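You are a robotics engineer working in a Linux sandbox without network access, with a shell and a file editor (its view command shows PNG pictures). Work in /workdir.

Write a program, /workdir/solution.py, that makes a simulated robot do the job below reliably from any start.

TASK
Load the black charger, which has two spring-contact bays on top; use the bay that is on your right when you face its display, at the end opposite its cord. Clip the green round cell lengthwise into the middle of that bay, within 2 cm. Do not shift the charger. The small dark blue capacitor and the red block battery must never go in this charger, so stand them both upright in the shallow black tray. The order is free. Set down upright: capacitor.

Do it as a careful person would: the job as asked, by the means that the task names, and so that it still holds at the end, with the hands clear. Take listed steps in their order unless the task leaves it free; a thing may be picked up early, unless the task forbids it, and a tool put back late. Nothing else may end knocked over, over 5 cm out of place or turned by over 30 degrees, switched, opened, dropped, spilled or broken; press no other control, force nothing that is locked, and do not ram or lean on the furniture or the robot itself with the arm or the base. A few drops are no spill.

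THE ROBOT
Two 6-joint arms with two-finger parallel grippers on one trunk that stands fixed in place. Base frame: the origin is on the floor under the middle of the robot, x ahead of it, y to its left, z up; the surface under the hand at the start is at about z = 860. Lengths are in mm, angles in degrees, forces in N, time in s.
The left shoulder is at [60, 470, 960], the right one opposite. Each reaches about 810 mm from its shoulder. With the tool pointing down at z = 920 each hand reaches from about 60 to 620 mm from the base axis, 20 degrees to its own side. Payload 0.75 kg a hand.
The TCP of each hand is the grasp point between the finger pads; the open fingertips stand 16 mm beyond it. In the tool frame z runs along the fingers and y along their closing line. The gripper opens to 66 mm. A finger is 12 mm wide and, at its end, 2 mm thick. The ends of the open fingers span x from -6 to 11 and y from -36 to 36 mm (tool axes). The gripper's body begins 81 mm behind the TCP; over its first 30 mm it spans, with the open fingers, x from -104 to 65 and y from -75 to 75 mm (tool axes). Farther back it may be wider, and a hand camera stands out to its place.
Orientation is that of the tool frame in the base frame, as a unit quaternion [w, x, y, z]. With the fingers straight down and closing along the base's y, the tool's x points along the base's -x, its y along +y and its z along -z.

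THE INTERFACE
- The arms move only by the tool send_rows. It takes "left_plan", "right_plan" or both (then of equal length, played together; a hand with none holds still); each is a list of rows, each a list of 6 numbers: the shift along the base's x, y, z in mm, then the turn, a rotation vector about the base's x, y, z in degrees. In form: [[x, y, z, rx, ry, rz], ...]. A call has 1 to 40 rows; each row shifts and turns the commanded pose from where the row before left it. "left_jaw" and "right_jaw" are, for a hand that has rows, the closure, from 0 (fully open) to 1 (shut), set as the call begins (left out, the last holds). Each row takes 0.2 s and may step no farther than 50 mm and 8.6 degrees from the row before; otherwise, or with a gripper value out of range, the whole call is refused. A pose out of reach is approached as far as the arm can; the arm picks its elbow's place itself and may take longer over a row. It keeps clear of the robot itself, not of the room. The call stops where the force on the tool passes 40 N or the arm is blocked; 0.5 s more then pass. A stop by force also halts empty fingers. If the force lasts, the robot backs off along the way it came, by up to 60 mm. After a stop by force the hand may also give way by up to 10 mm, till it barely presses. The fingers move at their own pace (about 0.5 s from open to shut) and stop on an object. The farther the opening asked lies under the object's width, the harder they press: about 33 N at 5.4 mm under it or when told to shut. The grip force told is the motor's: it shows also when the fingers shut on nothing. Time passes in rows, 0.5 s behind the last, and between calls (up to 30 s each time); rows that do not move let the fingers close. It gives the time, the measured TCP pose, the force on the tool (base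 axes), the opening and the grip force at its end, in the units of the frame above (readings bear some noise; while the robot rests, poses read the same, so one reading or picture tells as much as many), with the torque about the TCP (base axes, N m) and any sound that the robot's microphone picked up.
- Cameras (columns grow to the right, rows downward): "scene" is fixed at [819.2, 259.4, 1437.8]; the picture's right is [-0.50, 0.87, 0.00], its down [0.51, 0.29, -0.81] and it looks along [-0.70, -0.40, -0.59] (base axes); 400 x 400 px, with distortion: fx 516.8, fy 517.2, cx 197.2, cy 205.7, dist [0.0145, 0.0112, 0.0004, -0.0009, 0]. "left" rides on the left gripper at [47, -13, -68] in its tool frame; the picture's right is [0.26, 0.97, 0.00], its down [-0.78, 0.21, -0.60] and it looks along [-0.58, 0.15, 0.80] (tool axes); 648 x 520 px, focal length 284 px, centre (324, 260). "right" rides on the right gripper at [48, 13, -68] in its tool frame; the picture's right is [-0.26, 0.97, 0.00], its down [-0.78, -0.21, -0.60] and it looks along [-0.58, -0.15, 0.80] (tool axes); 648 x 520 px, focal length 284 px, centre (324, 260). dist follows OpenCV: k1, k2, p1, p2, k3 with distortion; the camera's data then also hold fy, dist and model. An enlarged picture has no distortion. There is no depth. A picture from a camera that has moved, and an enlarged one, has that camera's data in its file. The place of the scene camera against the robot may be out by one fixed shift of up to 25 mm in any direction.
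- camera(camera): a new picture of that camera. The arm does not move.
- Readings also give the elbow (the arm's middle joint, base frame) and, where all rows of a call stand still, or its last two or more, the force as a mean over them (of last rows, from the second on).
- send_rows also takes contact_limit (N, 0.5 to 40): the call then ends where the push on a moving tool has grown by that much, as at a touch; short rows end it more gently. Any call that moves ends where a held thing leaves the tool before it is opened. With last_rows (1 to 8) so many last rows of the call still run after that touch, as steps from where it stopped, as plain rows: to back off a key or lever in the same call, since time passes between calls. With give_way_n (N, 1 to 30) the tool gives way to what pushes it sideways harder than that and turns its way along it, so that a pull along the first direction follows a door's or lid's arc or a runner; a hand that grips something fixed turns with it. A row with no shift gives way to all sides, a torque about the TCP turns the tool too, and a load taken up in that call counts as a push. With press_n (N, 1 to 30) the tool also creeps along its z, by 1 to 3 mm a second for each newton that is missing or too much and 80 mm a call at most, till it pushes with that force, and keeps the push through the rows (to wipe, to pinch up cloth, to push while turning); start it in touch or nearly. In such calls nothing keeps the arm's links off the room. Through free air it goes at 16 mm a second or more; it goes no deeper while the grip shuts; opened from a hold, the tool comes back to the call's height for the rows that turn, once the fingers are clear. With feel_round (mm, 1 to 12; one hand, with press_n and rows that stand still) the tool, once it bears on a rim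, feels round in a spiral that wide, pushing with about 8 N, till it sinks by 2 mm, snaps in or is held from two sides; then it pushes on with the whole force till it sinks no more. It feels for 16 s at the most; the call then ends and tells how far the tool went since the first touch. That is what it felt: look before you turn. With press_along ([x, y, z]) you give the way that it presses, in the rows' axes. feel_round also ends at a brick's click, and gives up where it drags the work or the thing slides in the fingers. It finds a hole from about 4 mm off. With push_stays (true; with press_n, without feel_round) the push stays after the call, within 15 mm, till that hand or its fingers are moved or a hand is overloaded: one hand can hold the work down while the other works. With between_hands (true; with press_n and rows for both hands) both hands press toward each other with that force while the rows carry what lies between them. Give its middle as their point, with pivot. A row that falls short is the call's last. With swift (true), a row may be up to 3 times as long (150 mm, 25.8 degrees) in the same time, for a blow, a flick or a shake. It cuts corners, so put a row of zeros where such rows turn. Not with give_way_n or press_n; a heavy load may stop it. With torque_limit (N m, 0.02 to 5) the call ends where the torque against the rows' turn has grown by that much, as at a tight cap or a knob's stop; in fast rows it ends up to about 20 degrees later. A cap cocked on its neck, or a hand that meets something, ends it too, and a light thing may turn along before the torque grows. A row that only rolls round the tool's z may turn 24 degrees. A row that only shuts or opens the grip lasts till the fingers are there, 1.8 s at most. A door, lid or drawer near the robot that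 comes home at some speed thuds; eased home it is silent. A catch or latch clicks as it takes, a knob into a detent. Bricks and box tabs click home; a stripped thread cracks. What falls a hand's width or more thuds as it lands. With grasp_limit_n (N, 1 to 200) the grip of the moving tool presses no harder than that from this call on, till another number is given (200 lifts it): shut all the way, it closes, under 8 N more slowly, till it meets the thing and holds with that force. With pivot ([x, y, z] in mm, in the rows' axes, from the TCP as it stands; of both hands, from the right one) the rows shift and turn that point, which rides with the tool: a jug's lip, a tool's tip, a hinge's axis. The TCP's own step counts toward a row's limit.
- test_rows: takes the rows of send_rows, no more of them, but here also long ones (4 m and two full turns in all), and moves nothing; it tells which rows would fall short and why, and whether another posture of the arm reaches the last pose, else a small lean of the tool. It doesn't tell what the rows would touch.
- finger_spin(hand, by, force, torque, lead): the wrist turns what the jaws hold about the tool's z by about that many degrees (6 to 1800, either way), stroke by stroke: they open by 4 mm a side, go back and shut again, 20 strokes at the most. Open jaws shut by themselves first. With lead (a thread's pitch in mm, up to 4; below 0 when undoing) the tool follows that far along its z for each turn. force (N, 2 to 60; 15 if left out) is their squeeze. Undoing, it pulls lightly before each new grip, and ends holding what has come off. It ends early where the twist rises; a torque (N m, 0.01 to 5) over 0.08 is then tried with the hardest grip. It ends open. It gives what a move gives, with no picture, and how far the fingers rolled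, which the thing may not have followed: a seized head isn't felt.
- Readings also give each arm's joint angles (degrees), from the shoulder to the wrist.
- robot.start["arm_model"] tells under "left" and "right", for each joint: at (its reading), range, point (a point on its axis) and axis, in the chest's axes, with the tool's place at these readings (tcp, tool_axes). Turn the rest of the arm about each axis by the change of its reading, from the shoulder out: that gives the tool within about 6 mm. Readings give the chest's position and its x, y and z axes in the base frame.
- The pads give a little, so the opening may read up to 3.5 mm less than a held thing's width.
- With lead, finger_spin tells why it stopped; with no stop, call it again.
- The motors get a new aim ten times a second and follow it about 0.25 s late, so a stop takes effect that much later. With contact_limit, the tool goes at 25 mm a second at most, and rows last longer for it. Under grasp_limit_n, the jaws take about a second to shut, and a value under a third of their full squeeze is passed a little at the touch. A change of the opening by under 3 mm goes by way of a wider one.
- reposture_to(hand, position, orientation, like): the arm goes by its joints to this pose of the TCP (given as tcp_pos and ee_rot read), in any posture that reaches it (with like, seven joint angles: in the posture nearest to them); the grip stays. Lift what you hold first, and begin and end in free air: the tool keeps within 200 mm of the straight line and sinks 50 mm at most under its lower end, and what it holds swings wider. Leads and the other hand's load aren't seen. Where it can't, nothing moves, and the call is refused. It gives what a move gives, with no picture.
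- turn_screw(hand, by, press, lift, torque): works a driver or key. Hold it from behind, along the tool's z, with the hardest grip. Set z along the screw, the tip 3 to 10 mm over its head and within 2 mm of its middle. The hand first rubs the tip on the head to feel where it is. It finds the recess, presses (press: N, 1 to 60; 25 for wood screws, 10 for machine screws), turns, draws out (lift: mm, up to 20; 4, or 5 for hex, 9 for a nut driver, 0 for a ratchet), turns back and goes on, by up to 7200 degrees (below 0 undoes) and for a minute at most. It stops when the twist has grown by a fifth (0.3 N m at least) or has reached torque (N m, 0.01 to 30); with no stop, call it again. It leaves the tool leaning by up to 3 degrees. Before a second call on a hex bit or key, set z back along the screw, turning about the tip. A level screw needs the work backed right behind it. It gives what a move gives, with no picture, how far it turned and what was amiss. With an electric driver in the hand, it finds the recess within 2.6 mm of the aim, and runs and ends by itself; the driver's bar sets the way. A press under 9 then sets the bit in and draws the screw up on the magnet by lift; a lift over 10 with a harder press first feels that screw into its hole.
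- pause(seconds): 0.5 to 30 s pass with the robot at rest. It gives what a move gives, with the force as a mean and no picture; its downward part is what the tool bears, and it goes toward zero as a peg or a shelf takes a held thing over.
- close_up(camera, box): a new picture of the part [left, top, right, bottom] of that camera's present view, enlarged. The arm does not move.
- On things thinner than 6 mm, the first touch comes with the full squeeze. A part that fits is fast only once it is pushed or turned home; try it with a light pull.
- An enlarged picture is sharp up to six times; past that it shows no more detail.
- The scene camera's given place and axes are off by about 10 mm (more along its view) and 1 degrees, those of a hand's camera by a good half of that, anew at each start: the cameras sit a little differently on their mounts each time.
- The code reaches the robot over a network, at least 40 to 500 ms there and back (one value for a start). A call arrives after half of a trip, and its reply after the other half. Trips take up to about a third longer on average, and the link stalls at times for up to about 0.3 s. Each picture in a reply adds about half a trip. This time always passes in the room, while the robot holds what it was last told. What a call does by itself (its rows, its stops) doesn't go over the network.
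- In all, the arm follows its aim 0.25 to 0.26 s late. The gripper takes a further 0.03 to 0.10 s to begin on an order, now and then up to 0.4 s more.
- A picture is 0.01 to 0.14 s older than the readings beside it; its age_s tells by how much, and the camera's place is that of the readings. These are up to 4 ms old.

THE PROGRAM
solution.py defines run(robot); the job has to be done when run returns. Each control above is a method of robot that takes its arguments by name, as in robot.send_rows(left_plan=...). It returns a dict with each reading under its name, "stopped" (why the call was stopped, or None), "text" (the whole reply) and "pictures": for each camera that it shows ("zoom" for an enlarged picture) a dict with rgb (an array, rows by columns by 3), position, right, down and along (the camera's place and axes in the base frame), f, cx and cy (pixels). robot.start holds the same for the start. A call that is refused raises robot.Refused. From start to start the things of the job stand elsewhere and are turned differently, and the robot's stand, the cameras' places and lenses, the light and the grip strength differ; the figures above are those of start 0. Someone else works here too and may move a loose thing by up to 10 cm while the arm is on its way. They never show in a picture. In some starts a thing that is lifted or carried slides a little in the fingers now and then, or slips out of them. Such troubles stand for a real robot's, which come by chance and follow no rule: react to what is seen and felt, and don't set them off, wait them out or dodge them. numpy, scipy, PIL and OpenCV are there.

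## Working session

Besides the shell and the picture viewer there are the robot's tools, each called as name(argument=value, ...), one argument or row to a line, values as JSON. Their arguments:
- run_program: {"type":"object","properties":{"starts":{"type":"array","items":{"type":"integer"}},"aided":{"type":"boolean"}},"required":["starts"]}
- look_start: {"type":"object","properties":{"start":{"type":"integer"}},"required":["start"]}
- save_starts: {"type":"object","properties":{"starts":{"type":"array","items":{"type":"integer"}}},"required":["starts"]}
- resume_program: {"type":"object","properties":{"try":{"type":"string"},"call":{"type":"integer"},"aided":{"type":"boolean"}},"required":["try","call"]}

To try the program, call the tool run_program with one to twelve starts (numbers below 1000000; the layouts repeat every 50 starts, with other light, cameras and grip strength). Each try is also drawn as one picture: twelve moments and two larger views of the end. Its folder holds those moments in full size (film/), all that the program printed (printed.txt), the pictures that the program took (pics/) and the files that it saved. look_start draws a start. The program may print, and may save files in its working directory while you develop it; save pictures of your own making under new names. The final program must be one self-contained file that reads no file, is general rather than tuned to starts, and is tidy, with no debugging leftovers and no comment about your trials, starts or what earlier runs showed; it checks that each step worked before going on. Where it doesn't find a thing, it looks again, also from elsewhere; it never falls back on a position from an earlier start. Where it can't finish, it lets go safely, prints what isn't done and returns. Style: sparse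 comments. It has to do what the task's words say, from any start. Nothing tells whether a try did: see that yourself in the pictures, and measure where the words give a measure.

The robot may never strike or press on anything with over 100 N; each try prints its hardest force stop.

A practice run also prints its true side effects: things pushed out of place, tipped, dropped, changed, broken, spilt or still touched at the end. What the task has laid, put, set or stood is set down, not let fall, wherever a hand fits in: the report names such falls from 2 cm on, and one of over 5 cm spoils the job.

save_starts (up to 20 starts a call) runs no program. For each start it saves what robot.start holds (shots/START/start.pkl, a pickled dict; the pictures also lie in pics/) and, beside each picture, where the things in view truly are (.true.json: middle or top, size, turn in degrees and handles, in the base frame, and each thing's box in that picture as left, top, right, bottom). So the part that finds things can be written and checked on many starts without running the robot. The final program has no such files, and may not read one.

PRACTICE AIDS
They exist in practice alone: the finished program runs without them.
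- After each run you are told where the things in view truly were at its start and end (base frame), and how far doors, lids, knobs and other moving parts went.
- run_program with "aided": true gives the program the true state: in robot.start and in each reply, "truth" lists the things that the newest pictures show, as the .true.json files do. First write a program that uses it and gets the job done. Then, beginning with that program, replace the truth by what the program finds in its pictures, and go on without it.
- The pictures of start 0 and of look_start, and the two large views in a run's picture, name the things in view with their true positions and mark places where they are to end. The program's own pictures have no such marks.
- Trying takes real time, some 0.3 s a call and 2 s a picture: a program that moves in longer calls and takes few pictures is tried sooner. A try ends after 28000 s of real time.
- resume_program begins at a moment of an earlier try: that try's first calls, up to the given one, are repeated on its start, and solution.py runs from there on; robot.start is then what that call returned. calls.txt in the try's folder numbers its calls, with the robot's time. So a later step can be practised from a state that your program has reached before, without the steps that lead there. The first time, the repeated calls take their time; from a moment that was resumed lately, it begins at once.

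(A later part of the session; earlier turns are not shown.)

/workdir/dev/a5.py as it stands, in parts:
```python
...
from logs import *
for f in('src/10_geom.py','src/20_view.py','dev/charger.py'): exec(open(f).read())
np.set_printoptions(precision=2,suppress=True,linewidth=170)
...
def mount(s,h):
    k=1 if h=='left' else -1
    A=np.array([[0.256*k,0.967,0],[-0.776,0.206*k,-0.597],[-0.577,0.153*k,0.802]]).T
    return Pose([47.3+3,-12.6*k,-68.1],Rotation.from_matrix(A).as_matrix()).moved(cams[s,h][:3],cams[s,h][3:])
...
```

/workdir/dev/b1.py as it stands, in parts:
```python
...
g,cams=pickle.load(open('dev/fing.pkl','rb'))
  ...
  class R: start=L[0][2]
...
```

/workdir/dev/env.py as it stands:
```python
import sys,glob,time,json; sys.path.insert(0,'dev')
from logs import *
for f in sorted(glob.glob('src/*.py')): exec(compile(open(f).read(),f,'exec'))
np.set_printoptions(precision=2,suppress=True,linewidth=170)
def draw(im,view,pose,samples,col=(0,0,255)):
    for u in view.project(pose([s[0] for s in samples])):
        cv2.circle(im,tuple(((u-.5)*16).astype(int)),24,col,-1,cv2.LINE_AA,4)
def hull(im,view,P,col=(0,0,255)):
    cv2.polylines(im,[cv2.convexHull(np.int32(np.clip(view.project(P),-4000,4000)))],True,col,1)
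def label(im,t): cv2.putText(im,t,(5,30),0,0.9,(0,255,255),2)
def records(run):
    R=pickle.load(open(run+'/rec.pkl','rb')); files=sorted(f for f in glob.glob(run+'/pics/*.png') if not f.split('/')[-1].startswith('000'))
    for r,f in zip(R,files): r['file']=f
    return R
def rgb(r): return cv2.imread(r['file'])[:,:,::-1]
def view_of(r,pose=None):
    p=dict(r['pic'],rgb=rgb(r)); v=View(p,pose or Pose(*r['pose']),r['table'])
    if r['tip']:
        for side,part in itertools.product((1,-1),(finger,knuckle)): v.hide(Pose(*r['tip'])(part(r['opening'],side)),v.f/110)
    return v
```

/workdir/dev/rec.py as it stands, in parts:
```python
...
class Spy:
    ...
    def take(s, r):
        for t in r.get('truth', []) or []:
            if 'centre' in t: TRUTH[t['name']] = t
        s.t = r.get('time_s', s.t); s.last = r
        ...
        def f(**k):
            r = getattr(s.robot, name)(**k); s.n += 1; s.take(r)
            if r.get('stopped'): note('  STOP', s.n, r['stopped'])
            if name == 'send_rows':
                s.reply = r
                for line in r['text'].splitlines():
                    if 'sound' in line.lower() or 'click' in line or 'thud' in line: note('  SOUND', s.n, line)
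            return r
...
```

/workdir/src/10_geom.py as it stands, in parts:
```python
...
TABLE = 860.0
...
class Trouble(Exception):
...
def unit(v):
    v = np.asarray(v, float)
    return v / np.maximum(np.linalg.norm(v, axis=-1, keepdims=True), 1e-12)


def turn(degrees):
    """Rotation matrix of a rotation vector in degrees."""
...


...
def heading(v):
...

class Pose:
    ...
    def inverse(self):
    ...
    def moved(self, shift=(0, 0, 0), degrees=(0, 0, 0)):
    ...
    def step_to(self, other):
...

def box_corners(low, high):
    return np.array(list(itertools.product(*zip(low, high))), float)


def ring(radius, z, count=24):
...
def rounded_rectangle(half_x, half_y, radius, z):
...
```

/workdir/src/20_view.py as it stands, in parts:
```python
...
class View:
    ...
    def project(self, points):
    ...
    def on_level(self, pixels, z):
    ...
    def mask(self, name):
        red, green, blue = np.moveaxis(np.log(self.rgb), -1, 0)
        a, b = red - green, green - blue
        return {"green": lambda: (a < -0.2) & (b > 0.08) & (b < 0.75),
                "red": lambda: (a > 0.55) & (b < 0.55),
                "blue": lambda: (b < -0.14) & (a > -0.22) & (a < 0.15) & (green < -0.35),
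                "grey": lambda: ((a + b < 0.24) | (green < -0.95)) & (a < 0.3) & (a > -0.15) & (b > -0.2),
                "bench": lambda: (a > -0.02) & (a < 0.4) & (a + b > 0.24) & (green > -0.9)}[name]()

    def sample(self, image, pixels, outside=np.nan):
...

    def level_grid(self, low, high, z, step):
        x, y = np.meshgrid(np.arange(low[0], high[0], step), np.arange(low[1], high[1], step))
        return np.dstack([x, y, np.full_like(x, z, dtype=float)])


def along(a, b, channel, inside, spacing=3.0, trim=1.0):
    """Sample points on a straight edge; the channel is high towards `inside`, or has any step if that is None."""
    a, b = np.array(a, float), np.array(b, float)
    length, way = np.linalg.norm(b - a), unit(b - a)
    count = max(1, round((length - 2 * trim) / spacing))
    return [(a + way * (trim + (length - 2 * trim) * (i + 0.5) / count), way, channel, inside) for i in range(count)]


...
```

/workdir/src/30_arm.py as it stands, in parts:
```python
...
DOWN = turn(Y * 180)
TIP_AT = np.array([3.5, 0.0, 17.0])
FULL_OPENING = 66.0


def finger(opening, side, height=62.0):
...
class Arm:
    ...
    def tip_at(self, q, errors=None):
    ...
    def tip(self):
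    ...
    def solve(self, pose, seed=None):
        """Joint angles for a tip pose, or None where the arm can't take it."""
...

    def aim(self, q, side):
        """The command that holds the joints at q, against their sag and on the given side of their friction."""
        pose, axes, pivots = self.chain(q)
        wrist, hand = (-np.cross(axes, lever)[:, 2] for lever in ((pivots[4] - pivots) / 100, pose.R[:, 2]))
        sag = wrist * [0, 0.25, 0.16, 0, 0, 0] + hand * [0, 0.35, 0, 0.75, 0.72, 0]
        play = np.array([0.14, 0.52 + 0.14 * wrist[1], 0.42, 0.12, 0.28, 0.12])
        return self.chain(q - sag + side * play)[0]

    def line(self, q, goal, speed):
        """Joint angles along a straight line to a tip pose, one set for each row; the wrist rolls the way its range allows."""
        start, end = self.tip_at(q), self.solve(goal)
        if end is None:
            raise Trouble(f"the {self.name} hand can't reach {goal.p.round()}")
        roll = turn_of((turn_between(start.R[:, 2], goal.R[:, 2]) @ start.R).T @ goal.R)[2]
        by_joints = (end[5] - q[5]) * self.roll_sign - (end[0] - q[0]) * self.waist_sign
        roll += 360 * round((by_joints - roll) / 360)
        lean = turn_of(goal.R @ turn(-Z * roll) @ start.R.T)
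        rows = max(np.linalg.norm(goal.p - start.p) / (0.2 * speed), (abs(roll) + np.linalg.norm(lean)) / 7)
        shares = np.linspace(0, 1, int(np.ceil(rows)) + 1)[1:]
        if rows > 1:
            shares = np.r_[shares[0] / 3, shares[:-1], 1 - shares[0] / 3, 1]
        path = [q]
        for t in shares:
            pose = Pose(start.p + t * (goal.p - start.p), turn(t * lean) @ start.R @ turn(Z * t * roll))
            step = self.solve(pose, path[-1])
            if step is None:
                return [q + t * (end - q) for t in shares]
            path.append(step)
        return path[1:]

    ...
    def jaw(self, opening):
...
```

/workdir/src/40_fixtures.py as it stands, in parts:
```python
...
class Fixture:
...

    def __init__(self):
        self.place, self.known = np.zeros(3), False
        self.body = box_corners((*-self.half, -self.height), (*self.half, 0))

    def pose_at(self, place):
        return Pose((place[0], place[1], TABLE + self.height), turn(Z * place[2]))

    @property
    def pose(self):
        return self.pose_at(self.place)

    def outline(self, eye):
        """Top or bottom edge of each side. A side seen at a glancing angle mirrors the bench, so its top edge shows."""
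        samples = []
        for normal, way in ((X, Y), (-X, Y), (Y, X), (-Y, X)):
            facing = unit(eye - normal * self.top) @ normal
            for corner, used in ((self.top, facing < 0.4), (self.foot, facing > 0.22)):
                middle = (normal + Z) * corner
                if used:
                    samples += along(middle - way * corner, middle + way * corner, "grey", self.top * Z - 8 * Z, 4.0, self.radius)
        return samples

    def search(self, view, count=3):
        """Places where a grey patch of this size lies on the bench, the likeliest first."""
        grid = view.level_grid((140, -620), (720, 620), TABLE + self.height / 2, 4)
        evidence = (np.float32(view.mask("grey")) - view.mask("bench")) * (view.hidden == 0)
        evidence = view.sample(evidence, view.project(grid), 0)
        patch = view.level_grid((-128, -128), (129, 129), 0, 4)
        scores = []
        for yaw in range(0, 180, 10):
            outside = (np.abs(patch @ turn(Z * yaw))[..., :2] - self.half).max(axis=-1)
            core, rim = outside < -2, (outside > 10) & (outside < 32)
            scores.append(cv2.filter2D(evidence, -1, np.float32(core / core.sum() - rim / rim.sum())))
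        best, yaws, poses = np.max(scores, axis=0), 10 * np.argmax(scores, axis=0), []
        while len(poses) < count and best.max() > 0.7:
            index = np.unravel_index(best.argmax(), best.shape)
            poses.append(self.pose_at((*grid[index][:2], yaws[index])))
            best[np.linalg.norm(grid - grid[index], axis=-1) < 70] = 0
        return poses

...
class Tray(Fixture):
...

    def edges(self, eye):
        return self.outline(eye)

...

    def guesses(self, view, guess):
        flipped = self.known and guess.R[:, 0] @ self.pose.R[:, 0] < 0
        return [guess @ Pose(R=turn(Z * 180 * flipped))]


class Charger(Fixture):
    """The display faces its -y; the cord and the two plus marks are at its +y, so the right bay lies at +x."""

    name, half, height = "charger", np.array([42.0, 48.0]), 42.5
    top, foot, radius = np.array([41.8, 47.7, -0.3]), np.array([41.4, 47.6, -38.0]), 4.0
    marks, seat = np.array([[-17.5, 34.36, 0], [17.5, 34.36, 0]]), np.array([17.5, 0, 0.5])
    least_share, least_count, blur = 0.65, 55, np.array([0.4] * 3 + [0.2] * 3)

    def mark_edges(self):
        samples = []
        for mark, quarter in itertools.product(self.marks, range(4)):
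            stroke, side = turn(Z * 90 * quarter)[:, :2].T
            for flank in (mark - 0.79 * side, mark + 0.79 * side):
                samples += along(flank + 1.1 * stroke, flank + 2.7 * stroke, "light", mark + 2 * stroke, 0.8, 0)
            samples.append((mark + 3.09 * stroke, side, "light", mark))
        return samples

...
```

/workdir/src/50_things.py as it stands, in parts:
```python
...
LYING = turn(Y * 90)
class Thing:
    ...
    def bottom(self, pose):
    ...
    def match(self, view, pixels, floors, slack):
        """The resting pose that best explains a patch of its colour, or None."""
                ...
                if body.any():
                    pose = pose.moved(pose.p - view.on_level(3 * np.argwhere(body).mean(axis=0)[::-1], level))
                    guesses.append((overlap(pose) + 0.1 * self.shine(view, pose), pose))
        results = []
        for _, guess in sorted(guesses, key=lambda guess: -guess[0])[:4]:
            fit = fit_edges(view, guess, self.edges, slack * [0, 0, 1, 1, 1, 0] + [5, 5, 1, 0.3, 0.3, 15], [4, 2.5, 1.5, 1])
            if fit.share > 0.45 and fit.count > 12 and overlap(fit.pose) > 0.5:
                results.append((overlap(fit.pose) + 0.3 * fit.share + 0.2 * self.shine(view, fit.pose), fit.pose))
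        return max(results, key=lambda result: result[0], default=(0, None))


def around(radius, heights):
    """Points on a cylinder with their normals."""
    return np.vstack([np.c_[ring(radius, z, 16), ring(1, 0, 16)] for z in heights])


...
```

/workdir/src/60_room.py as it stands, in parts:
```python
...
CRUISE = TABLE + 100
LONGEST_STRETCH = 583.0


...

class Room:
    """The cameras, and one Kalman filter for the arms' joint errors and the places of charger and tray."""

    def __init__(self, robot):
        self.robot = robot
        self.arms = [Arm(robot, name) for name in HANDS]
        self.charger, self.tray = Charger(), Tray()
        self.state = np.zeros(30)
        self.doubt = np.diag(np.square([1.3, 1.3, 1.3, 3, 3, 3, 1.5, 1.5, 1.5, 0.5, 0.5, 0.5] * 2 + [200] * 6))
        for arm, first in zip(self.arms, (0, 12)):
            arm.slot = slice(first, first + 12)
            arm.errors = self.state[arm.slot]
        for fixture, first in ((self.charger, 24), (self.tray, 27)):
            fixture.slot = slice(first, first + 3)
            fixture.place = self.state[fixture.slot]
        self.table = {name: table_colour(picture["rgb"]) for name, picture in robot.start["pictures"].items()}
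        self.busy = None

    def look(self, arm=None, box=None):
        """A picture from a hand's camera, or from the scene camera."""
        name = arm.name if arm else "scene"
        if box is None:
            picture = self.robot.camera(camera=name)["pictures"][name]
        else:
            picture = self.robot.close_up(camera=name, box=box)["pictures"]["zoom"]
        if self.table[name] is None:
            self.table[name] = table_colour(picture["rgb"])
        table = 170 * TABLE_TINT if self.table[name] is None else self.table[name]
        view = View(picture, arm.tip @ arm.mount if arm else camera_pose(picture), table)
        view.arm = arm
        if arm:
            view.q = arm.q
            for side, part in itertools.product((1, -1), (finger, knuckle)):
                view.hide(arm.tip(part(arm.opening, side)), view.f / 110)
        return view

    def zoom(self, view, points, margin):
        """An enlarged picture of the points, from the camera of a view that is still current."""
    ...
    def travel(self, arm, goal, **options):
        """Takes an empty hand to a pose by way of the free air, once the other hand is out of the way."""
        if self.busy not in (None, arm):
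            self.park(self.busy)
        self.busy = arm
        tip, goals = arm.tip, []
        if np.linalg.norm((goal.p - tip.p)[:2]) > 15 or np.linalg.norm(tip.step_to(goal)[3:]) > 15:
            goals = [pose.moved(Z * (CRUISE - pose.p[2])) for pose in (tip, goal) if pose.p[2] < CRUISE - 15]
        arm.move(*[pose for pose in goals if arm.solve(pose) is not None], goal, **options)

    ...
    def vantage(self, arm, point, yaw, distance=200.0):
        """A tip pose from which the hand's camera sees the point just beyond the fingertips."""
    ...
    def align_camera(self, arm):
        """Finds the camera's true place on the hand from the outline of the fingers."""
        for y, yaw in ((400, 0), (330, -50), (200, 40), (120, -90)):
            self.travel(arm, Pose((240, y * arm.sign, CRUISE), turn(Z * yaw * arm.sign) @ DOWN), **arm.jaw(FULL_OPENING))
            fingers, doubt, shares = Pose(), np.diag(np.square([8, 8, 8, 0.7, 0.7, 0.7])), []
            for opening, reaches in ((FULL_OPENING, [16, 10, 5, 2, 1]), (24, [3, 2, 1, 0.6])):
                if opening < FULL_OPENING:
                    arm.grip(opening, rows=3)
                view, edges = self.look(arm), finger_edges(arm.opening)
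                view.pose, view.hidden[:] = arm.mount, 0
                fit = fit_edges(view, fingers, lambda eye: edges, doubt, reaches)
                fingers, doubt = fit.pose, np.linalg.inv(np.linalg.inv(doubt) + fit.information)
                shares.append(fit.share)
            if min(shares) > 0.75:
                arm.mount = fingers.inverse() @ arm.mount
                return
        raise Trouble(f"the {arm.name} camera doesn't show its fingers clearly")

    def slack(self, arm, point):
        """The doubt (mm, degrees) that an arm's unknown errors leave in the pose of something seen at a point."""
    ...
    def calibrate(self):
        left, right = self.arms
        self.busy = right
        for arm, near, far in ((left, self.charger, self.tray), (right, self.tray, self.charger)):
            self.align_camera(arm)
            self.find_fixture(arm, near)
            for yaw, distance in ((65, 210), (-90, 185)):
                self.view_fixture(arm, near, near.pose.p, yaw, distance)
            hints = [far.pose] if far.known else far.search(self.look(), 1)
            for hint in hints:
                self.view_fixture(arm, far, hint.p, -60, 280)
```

```bash
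cd /workdir; python3 - <<'E'
p='src/20_view.py'; s=open(p).read()
s=s.replace('(a > 0.55) & (b < 0.55)','(a > 0.45) & (b < 0.5)')
open(p,'w').write(s)
p='src/30_arm.py'; s=open(p).read()
s=s.replace('''        start, end = self.tip_at(q), self.solve(goal)
''','''        start = self.tip_at(q)
        end = self.solve(goal, q if np.linalg.norm(start.step_to(goal)[3:]) < 30 else None)
''')
s=s.replace('''    def aim(self''','''    def above(self, pose, height):
        """A pose raised by a height, and drawn in where it would otherwise stretch the arm too far."""
        limit = max(self.stretch(pose.p, pose.R[:, 2]), LONGEST_STRETCH - 10)
        pose = pose.moved(Z * height)
        excess = max(self.stretch(pose.p, pose.R[:, 2]) - limit, 0)
        return pose.moved(1.08 * excess * unit((self.shoulder - pose.p) * [1, 1, 0]))

    def aim(self''').replace("FULL_OPENING = 66.0\n","FULL_OPENING = 66.0\nLONGEST_STRETCH = 583.0\n")
open(p,'w').write(s)
p='src/50_things.py'; s=open(p).read()
a=s.index("def around(")
s=s[:a]+'''class Grasp:
    """The tip's pose in a thing's frame: swung from end-on by `swing`, and `depth` past the point `level` on its axis."""

    def __init__(self, swing, level, depth, width, spare, spin=0):
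        rotation = turn(Z * spin) @ turn(Y * swing) @ DOWN
        self.pose, self.width, self.spare = Pose(Z * level + rotation[:, 2] * depth, rotation), width, spare


def side_on(swings, reach):
    """Swing, level and depth of grasps on a lying thing, with the lowest corner of the tips `reach` below its axis."""
    return [(side * swing, 0, (reach - 5 * abs(np.cos(np.radians(swing)))) / np.sin(np.radians(swing)))
            for swing in swings for side in (1, -1)]


def around(radius, heights):
    """Points on a cylinder with their normals."""
    return np.vstack([np.c_[ring(radius, z, 16), ring(1, 0, 16)] for z in heights])


def on_top(points):
    return np.c_[points, np.tile(Z, (len(points), 1))]


class Cell(Thing):
    name, colour, channel, area = "cell", "green", "green", 550
    paint = np.vstack([ring(6.6, -25.1), ring(7, -24.6), ring(7, 14.5)])
    low, high = np.array([-7, -7, -25]), np.array([7, 7, 25])
    silver = around(7, (17, 21))
    rests = [(LYING, range(0, 360, 15))]
    spins = np.arange(0, 360, 5)
    grasps = [Grasp(*hold, 14, spare) for hold in side_on(range(60, 121, 10), 3.2) for spare in (16, 8)]


class Capacitor(Thing):
    name, colour, channel, area = "capacitor", "blue", "grey", 330
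    paint = np.vstack([ring(7.5, -12.2), ring(7.5, 12.2)])
    low, high = np.array([-7.5, -7.5, -12.2]), np.array([7.5, 7.5, 18.8])
    silver = on_top(ring(4, 12.2, 12))
    rests = [(np.eye(3), [0]), (LYING, range(0, 360, 15))]
    spins = np.arange(0, 360, 10)
    holds = [(swing, 2, 5) for swing in range(-30, 31, 15)] + [(swing, 3, 2) for swing in (-50, -45, -40, 40, 45, 50)]
    grasps = [Grasp(*hold, 15, spare) for hold in holds + side_on((70, 90, 110), 4.5) for spare in (20, 9)]


class Battery(Thing):
    name, colour, channel, area = "battery", "red", "red", 1000
    paint = np.vstack([rounded_rectangle(12.85, 8.7, 2.9, z) for z in (-22, 22)])
    low, high = np.array([-13, -9, -22]), np.array([13, 9, 26])
    silver = np.vstack([part + [x, 0, 0, 0, 0, 0] for x in (-6.4, 6.4) for part in (around(2.5, [24.2]), on_top(ring(1.5, 25.5, 6)))])
    rests = [(np.eye(3), range(0, 180, 15)), (LYING, range(0, 360, 15)), (LYING @ turn(Z * 90), range(0, 360, 15))]
    spins = np.array([0, 180])
    holds = [(swing, 6, 6) for swing in range(-30, 31, 15)] + [(swing, 4, 3) for swing in (-50, -45, -40, 40, 45, 50)]
    grasps = [Grasp(*hold, width, spare, spin) for hold in holds + side_on((70, 90, 110), 6)
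              for width, spin in ((17.5, 0), (26, 90)) for spare in (20, 9)]
'''
s=s.replace('''    def edges(self, eye):''','''    @property
    def body(self):
        return box_corners(self.low, self.high)

    def edges(self, eye):''')
open(p,'w').write(s)

p='src/60_room.py'; s=open(p).read()
s=s.replace("LONGEST_STRETCH = 583.0\n","")
s=s.replace("goals = [pose.moved(Z * (CRUISE - pose.p[2])) for pose","goals = [arm.above(pose, CRUISE - pose.p[2]) for pose")
s=s.replace('''class Room:
''','''class Clutter:
    """How high anything may stand at each place: what no picture has shown to be air over the bare bench."""

    corner, step, levels = np.array([140, -580]), 4, np.array([3, 9, 16, 24, 32, 40, 48])

    def __init__(self):
        self.points = np.stack([level_grid(self.corner, (640, 580), TABLE + z, self.step) for z in self.levels])
        self.empty = np.zeros(self.points.shape[:3], bool)

    def carve(self, view):
        bare = cv2.morphologyEx(np.uint8(view.mask("bench")), cv2.MORPH_CLOSE, np.ones((3, 3), np.uint8)) * (view.hidden == 0)
        bare = cv2.erode(bare, cv2.getStructuringElement(cv2.MORPH_ELLIPSE, (13, 13)))
        self.empty |= view.sample(bare, view.project(np.vstack(self.points)), 0).reshape(self.empty.shape) > 0.5

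    def heights(self, boxes):
        """The map, without the places that known boxes account for."""
        heights = (~self.empty * (self.levels[:, None, None] + 4.0)).max(axis=0)
        for box in boxes:
            heights[box.distance(self.points[0] * [1, 1, 0] + Z * (box.top - 1)) < 8] = 0
        return heights

    def read(self, heights, points):
        cells = np.clip(np.int32((points[..., :2] - self.corner) / self.step + 0.5), 0, np.array(heights.shape[::-1]) - 1)
        return heights[cells[..., 1], cells[..., 0]]


class Room:
''')
s=s.replace('''        self.busy = None

    def look''','''        self.things = [Battery(), Capacitor(), Cell()]
        self.clutter, self.uncarved, self.busy = Clutter(), [], None

    def look''')
s=s.replace('''view.f / 110)
''','''view.f / 110)
            self.uncarved += [view] * (box is None)
''')
s=s.replace('''        self.busy = right
''','''        self.busy = right
''')
s=s.replace('''                view.pose, view.hidden[:] = arm.mount, 0
''','''                self.uncarved.pop()
                view.pose, view.hidden[:] = arm.mount, 0
''')
s+='''
    def heights(self):
        """The clutter map, brought up to date."""
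        while self.uncarved:
            view = self.uncarved.pop()
            view.pose = view.arm.tip_at(view.q) @ view.arm.mount
            self.clutter.carve(view)
        known = [Box(thing.pose, thing.low, thing.high) for thing in self.things if thing.pose is not None]
        return self.clutter.heights(known + [self.charger.box, self.tray.box])

    def floors(self, view, pixel):
        """Heights of the surfaces that something seen at a pixel may rest on."""
        on_deck = self.charger.covers(view.on_level(pixel, self.charger.floor + 7), 8)
        in_tray = self.tray.covers(view.on_level(pixel, self.tray.floor + 12), 5)
        return [self.tray.floor if in_tray else TABLE] + [self.charger.floor, self.charger.floor - 5] * bool(on_deck)

    def spot(self, arm, thing, view=None):
        """Looks for a thing from where a camera is, and notes its pose if it shows."""
        view = view or self.look(arm)
        patches = [(view.on_level(pixels.mean(axis=0), TABLE + 12), pixels) for pixels in thing.blobs(view)]
        if thing.pose is not None:
            patches.sort(key=lambda patch: np.linalg.norm(patch[0] - thing.pose.p) > 140)
        for point, pixels in patches[:3]:
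            close = self.zoom(view, view.on_level(pixels, TABLE + 12), 20)
            blobs = sorted(thing.blobs(close), key=lambda blob: np.linalg.norm(blob - close.project(point), axis=1).mean())
            for blob in blobs[:1]:
                pose = thing.match(close, blob, self.floors(close, blob.mean(axis=0)), self.slack(arm, point))
                if pose is not None:
                    thing.pose = pose
                    return True
        return False

    def search(self, thing):
        """Looks for a thing: from where the cameras are, from over its last place, then all over the bench."""
        if any(self.spot(arm, thing) for arm in [self.busy] * (self.busy is not None) + [None]):
            return
        points = [np.array([x, y, TABLE]) for y in (60, 220, -100, 380, -260, -420) for x in (290, 450)]
        if thing.pose is not None:
            points = [thing.pose.p] + sorted(points, key=lambda point: np.linalg.norm(point - thing.pose.p))
        for yaw, point in itertools.product((0, -80), points):
            arm = min(self.arms, key=lambda arm: np.linalg.norm(point - arm.shoulder) - 40 * (arm is self.busy))
            pose = self.vantage(arm, point, yaw * arm.sign, 230)
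            if pose is not None:
                self.travel(arm, pose, **arm.jaw(FULL_OPENING))
                if self.spot(arm, thing):
                    return
        thing.pose = None
        raise Trouble(f"the {thing.name} wasn't found")
'''
open(p,'w').write(s)

p='src/50_things.py'; s=open(p).read()
s=s.replace("default=(0, None))\n","default=(0, None))[1]\n")
open(p,'w').write(s)

p='src/20_view.py'; s=open(p).read()
a=s.index("\n    def level_grid"); b=s.index("\n\ndef along(")
s=s[:a]+s[b:]
open(p,'w').write(s)
p='src/10_geom.py'; s=open(p).read()
s=s.replace('''def box_corners''','''class Box:
    def __init__(self, pose, low, high):
        self.pose, self.low, self.high = pose, np.array(low, float), np.array(high, float)
        self.top = pose(box_corners(low, high))[:, 2].max()

    def distance(self, points):
        local = (points - self.pose.p) @ self.pose.R
        return np.linalg.norm(np.maximum(np.maximum(local - self.high, self.low - local), 0), axis=-1)


def level_grid(low, high, z, step):
    x, y = np.meshgrid(np.arange(low[0], high[0], step), np.arange(low[1], high[1], step))
    return np.dstack([x, y, np.full_like(x, z, dtype=float)])


def box_corners''')
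open(p,'w').write(s)
p='src/40_fixtures.py'; s=open(p).read()
s=s.replace("view.level_grid","level_grid")
s=s.replace('''    def outline(self''','''    @property
    def box(self):
        return Box(self.pose, self.body[0], self.body[-1])

    def covers(self, point, margin=0.0):
        return self.known and np.all(np.abs(self.pose.inverse()(point)[:2]) < self.half + margin)

    def outline(self''')
s=s.replace('''    name, half, height = "charger", np.array([42.0, 48.0]), 42.5''','''    name, half, height, floor = "charger", np.array([42.0, 48.0]), 42.5, TABLE + 42.5''')
s=s.replace('''    def guesses(self, view, guess):
        flipped''','''    def walls(self):
        ends = [Box(self.pose, (x - 2, -55, -22), (x + 2, 55, 0)) for x in (-73, 73)]
        return ends + [Box(self.pose, (-75, y - 2, -22), (75, y + 2, 0)) for y in (-53, 53)]

    def guesses(self, view, guess):
        flipped''')
open(p,'w').write(s)
E
cat > src/70_plan.py <<'E'


# ---------------------------------------------------------------- planning

def hand_points(arm, opening):
    """Points on the fingers, and points on the rest of the hand, in the tip frame."""
    fingers = [(x, side * (opening / 2 + y), -h) for side in (1, -1) for h in (0, 5, 11, 18, 26, 34, 42, 50)
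               for x in np.linspace(-5 - 0.353 * h, 5 + 0.194 * h, 3) for y in (0.1 * h, 2 + 0.457 * h)]
    knuckles = [(x, side * (opening / 2 + y), z) for side in (1, -1) for y in (30, 62) for x, z in ((-20, -55), (2, -48), (20, -62))]
    body = level_grid((-107, -75), (62, 76), -98, 1)[::30, ::28].reshape(-1, 3)
    camera = arm.mount(level_grid((-22, -22), (23, 23), 0, 22).reshape(-1, 3))
    return np.array(fingers), np.vstack([knuckles, body, camera])


class Place:
    """A pose for a thing, the height of the surface there, and a cost for choosing it."""

    def __init__(self, pose, floor, cost=0.0, kind="bench"):
        self.pose, self.floor, self.cost, self.kind = pose, floor, cost, kind


class Planner:
    """Chooses hand, grasp and route for one thing, among the obstacles known at this moment."""

    def __init__(self, room, thing):
        self.room, self.thing, self.heights = room, thing, room.heights()
        self.others = [Box(t.pose, t.low, t.high) for t in room.things if t is not thing and t.pose is not None]
        self.boxes = self.others + room.tray.walls() + [room.charger.box]

    def clearance(self, points, floor=TABLE):
        return np.min([box.distance(points).min(axis=-1) for box in self.boxes if box.top > floor + 1] + [np.full(len(points), 99)], axis=0)

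    def in_clutter(self, points, margin=0.0):
        heights = self.room.clutter.read(self.heights, points)
        return (heights > 0) & (points[..., 2] < TABLE + heights + margin)

    def rate(self, arm, place, grasp, opening):
        """Tip poses for a grasp in each of the thing's symmetric turns, with a cost for each."""
        poses = [place.pose @ Pose(R=spin) @ grasp for spin in self.thing.turns]
        positions, rotations = np.array([pose.p for pose in poses]), np.array([pose.R for pose in poses])
        stretch, lean = arm.stretch(positions, rotations[:, :, 2]), np.degrees(np.arccos(np.clip(-rotations[:, 2, 2], -1, 1)))
        cost = place.cost + (np.maximum(stretch - 545, 0) / 22) ** 2 + (lean / 25) ** 2
        cost[(stretch > LONGEST_STRETCH) | (stretch < 270) | (lean > 53)] = np.inf
        left = np.isfinite(cost)
        if left.any():
            fingers, rest = (positions[left, None] + part @ rotations[left].transpose(0, 2, 1) for part in hand_points(arm, opening))
            gap = np.minimum(self.clearance(fingers, place.floor), self.clearance(rest, place.floor) - 4)
            air = np.minimum(fingers[..., 2].min(axis=1), rest[..., 2].min(axis=1) - 5) - place.floor
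            crowding = (np.maximum(12 - gap, 0) / 5) ** 2 + 0.12 * self.in_clutter(np.hstack([fingers, rest])).sum(axis=1)
            grazing = 0.3 * np.maximum(2.5 - air, 0) * (place.kind != "bay")
            cost[left] += np.where((gap < 2) | (air < -0.6), np.inf, crowding + grazing)
        swing = np.degrees(np.arccos(np.clip(rotations[:, :, 0] @ arm.tip.R[:, 0], -1, 1)))
        return poses, cost + np.minimum(swing / 60, 0.25 + swing / 500)

    def here(self):
        pose, room = self.thing.pose, self.room
        floors = [f.floor for f in (room.tray, room.charger) if f.covers(pose.p) and pose.p[2] > f.floor - 3]
        return Place(pose, max(floors + [TABLE]))

    def resting(self, point, rotation, floor):
        return Pose((point[0], point[1], floor - self.thing.bottom(Pose(R=rotation))), rotation)

    def goals(self):
        charger, tray = self.room.charger, self.room.tray
        if isinstance(self.thing, Cell):
            return [Place(charger.seated.moved(Z * rise), charger.floor, 0.5 * rise - 1, "bay") for rise in (2, 3.5, 5, 6.5)]
        yaws = range(0, 180, 15) if len(self.thing.turns) == 2 else [0]
        slots = [(tray.pose((x, y, 0)), abs(y) / 15 + abs(abs(x) - 32) / 16) for x in (-46, -32, 0, 32, 46) for y in (-18, 0, 18)]
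        slots = [(point, cost + max(60 - gap, 0) / 10) for point, cost in slots
                 if (gap := min([box.distance(point) for box in self.others] + [99])) > 28]
        return [Place(self.resting(point, turn(Z * yaw), tray.floor), tray.floor, cost, "tray")
                for point, cost in sorted(slots, key=lambda slot: slot[1])[:3] for yaw in yaws]

    def relays(self):
        """Places on the bare bench that both hands reach."""
        grid = self.room.clutter.points[0]
        room_round = cv2.distanceTransform(np.uint8(self.heights == 0), cv2.DIST_L2, 5) * self.room.clutter.step
        room_round = np.min([room_round] + [box.distance(grid) for box in self.boxes + [self.room.tray.box]], axis=0)
        reach = np.max([np.linalg.norm((grid - arm.shoulder)[..., :2], axis=-1) for arm in self.room.arms], axis=0)
        cost = (np.maximum(75 - room_round, 0) / 22) ** 2 + (np.maximum(reach - 520, 0) / 30) ** 2
        cost[room_round < 30] = np.inf
        if isinstance(self.thing, Cell):
            rotations = [turn(Z * yaw) @ self.room.charger.seated.R for yaw in (-30, 0, 30)]
        else:
            rotations = [turn(Z * yaw) for yaw in (range(0, 180, 30) if len(self.thing.turns) == 2 else [0])]
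            rotations += [turn(Z * yaw) @ self.thing.pose.R for yaw in range(0, 360, 45) if not self.thing.upright]
        places = []
        for _ in range(2):
            best = np.unravel_index(cost.argmin(), cost.shape)
            if np.isfinite(cost[best]):
                places += [Place(self.resting(grid[best], rotation, TABLE), TABLE, cost[best] / 2) for rotation in rotations]
            cost[np.linalg.norm(grid - grid[best], axis=-1) < 50] = np.inf
        return places

    def reachable(self, arm, poses, costs):
        """The cheapest of the poses that the joints allow, with its cost."""
        for index in np.argsort(costs)[:6]:
            q = arm.solve(poses[index]) if np.isfinite(costs[index]) else None
            if q is not None and abs(q[5]) < 155 and 12 < q[4] < 116:
                return poses[index], costs[index]
        return None, np.inf

    def leaving(self, arm, places, grasp, width):
        """Rated tip poses for setting the thing down at any of the places."""
        rated = [self.rate(arm, place, grasp, width + 5) for place in places]
        return [pose for poses, _ in rated for pose in poses], np.concatenate([costs for _, costs in rated])

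    def taking(self, arm, place, grasp):
        poses, costs = self.rate(arm, place, grasp.pose, grasp.width + grasp.spare)
        return poses, costs + 1.5 * (grasp.spare < 12)

    def plan(self):
        """Hand, grasp, tip pose and the places to go to: the goals, or a relay place from which a hand gets it there."""
        arms, grasps, goals, here = self.room.arms, self.thing.grasps, self.goals(), self.here()
        if not goals:
            raise Trouble(f"there is no room for the {self.thing.name}")
        finish = {(arm, grasp): self.leaving(arm, goals, grasp.pose, grasp.width) for arm in arms for grasp in grasps}
        finish = {key: self.reachable(key[0], *rated)[1] for key, rated in finish.items()}
        takes = {(arm, grasp): self.reachable(arm, *self.taking(arm, here, grasp)) for arm, grasp in finish}
        takes = {key: take for key, take in takes.items() if take[0] is not None}
        options = [(cost + finish[key], key, goals) for key, (_, cost) in takes.items()]
        if min([option[0] for option in options] + [np.inf]) > 5:
            for relay in self.relays():
                onward = min([self.taking(arm, relay, grasp)[1].min() + cost
                              for (arm, grasp), cost in finish.items() if np.isfinite(cost)] + [np.inf])
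                for (arm, grasp), (_, cost) in takes.items():
                    if cost + onward + 4 < min(option[0] for option in options):
                        leave = self.reachable(arm, *self.leaving(arm, [relay], grasp.pose, grasp.width))[1]
                        options.append((cost + leave + onward + 4, (arm, grasp), [relay]))
        cost, key, places = min(options, key=lambda option: option[0], default=(np.inf, None, None))
        if not np.isfinite(cost):
            raise Trouble(f"no hand has a safe way to move the {self.thing.name}")
        self.cost = cost
        return *key, takes[key][0], places

    def route(self, arm, held, goal):
        """Tip poses that carry the thing to over a goal pose, no higher than needed and never over the charger."""
        start, charger = arm.tip, self.room.charger
        load = held(np.vstack([self.thing.body, self.thing.paint[::3]]))
        points = np.vstack([load, *hand_points(arm, arm.opening)])
        level, aside = start(load)[:, 2].min(), unit(np.cross(goal.p - start.p, Z))
        tilt, options = start.step_to(goal)[3:], []
        for detour, height in itertools.product((0, -45, 45, -90, 90, -135, 135), (20, 30, 40, 50, 60, 70, 85)):
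            ends = [arm.above(pose, max(TABLE + height - pose(load)[:, 2].min(), 12)) for pose in (start, goal)]
            middle = (ends[0].p + ends[1].p) / 2 + aside * detour
            track = np.vstack([np.linspace(ends[0].p, middle, 12), np.linspace(middle, ends[1].p, 12)])
            swept = track[:, None] + np.array([points @ (turn(tilt * t) @ start.R).T for t in np.linspace(0, 1, len(track))])
            cost = height / 25 + abs(detour) / 60 + (np.maximum(14 - self.clearance(swept), 0).max() / 3) ** 2
            cost += 1.5 * self.in_clutter(swept, 10).any(axis=1).sum() ** 0.5 + 50 * (arm.stretch(middle, goal.R[:, 2]) > LONGEST_STRETCH)
            if not isinstance(self.thing, Cell):
                cost += (np.maximum(50 - charger.box.distance(track[3:] * [1, 1, 0] + Z * TABLE), 0).max() / 12) ** 2
            options.append((cost, ends, middle))
        _, ends, middle = min(options, key=lambda option: option[0])
        return ends[0], middle, ends[1]
E
cat >> src/40_fixtures.py <<'E'
E
python3 - <<'E'
p='/workdir/src/40_fixtures.py'; s=open(p).read()
s=s.replace("marks, seat = np.array([[-17.5, 34.36, 0], [17.5, 34.36, 0]]), np.array([17.5, 0, 0.5])","marks = np.array([[-17.5, 34.36, 0], [17.5, 34.36, 0]])")
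s=s.replace('''    def mark_edges''','''    @property
    def seated(self):
        """Pose of a cell clipped into the right bay, plus to plus."""
        return self.pose @ Pose((17.5, 0, 0.5), turn(-X * 90))

    def mark_edges''')
open(p,'w').write(s)
p='/workdir/src/50_things.py'; s=open(p).read()
s=s.replace("spins = np.arange(0, 360, 5)","turns = [turn(Z * spin) for spin in range(0, 360, 5)]").replace("spins = np.arange(0, 360, 10)","turns = [turn(Z * spin) for spin in range(0, 360, 10)]").replace("spins = np.array([0, 180])","turns = [np.eye(3), turn(Z * 180)]")
open(p,'w').write(s)
E
cat > dev/b6.py <<'E'
exec(open('dev/env.py').read())
lay=pickle.load(open('dev/lay.pkl','rb'))
def desc(arm,p): 
    return 'yaw%4d pit%3d rol%3d s%d'%(heading(-p.R[:,0]),np.degrees(np.arcsin(p.R[2,0])),np.degrees(np.arcsin(p.R[2,1])),arm.stretch(p.p,p.R[:,2]))
def setup(s):
    class Rob: start=pickle.load(open(f'shots/{s}/start.pkl','rb'))
    room=Room(Rob); L=lay[s]
    for F,n in((room.charger,'cell charger'),(room.tray,'antistatic tray')): F.place[:2]=L[n]['centre'][:2]; F.known=True
    room.clutter.empty[:,:,(room.clutter.points[0,0,:,0]>(185 if L['cell charger']['centre'][0]<450 else 235))]=True
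    B,C,E=room.things
    B.pose=Pose([*L['block battery']['centre'][:2],882],turn(Z*L['block battery']['yaw'])); C.pose=Pose([*L['capacitor']['centre'][:2],872.2]); E.pose=Pose(L['rechargeable cell']['centre'],turn(-X*90))
    return room
if __name__=='__main__':
  for s in map(int,sys.argv[1:]):
    room=setup(s)
    for T in room.things:
        for leg in range(3):
            t=time.time(); P=Planner(room,T)
            try: arm,g,tip,places=P.plan()
            except Trouble as e: print(s,T.name,e); break
            poses,costs=P.leaving(arm,places,g.pose,g.width); end,c=P.reachable(arm,poses,costs); new=end@g.pose.inverse()
            print(s,T.name[:4],arm.name[0],'%.1f'%P.cost,'sp%d'%g.spare,desc(arm,tip),'->',places[0].kind,new.p.round(),desc(arm,end),'%.1fs'%(time.time()-t)); T.pose=new
            if places[0].kind!='bench': break
E
python3 dev/b6.py 3 14 33
```

```text
3 batt l 4.3 sp20 yaw   5 pit  0 rol  0 s400 -> bench [304.   0. 882.] yaw   0 pit  0 rol  0 s547 12.3s
3 batt r 0.0 sp20 yaw   0 pit  0 rol  0 s547 -> tray [ 398. -250.  885.] yaw   0 pit  0 rol  0 s427 11.1s
3 capa l 4.6 sp20 yaw   0 pit  0 rol  0 s536 -> bench [304.   0. 872.] yaw   0 pit  0 rol  0 s544 2.0s
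3 capa r 0.5 sp20 yaw   0 pit  0 rol  0 s544 -> tray [ 462. -250.  875.] yaw   0 pit  0 rol  0 s476 1.9s
3 cell r 8.4 sp8 yaw  95 pit-19 rol-14 s314 -> bay [498.  -0. 908.] yaw  95 pit-19 rol-14 s571 2.7s
14 batt l 4.3 sp20 yaw  15 pit  0 rol  0 s354 -> bench [260.  -8. 882.] yaw   0 pit  0 rol  0 s536 11.9s
14 batt r 0.0 sp20 yaw   0 pit  0 rol  0 s522 -> tray [ 348. -200.  885.] yaw   0 pit  0 rol  0 s419 10.8s
14 capa r 2.6 sp20 yaw  70 pit-15 rol  0 s564 -> tray [ 412. -200.  875.] yaw   0 pit-15 rol  0 s419 1.9s
14 cell l 6.0 sp8 yaw -93 pit -9 rol 19 s448 -> bay [448.  50. 906.] yaw -90 pit -9 rol  4 s554 3.3s
33 batt l 4.2 sp20 yaw   3 pit  0 rol  0 s459 -> bench [304.   0. 882.] yaw   0 pit  0 rol  0 s547 12.6s
33 batt r 0.0 sp20 yaw   0 pit  0 rol  0 s547 -> tray [ 398. -200.  885.] yaw   0 pit  0 rol  0 s455 9.2s
33 capa r 4.2 sp20 yaw  19 pit-30 rol  0 s554 -> tray [ 462. -200.  875.] yaw -10 pit-30 rol  0 s426 1.4s
33 cell r 8.1 sp16 yaw -92 pit 29 rol -4 s529 -> bay [498.  50. 910.] yaw -78 pit 28 rol 19 s570 3.0s
```

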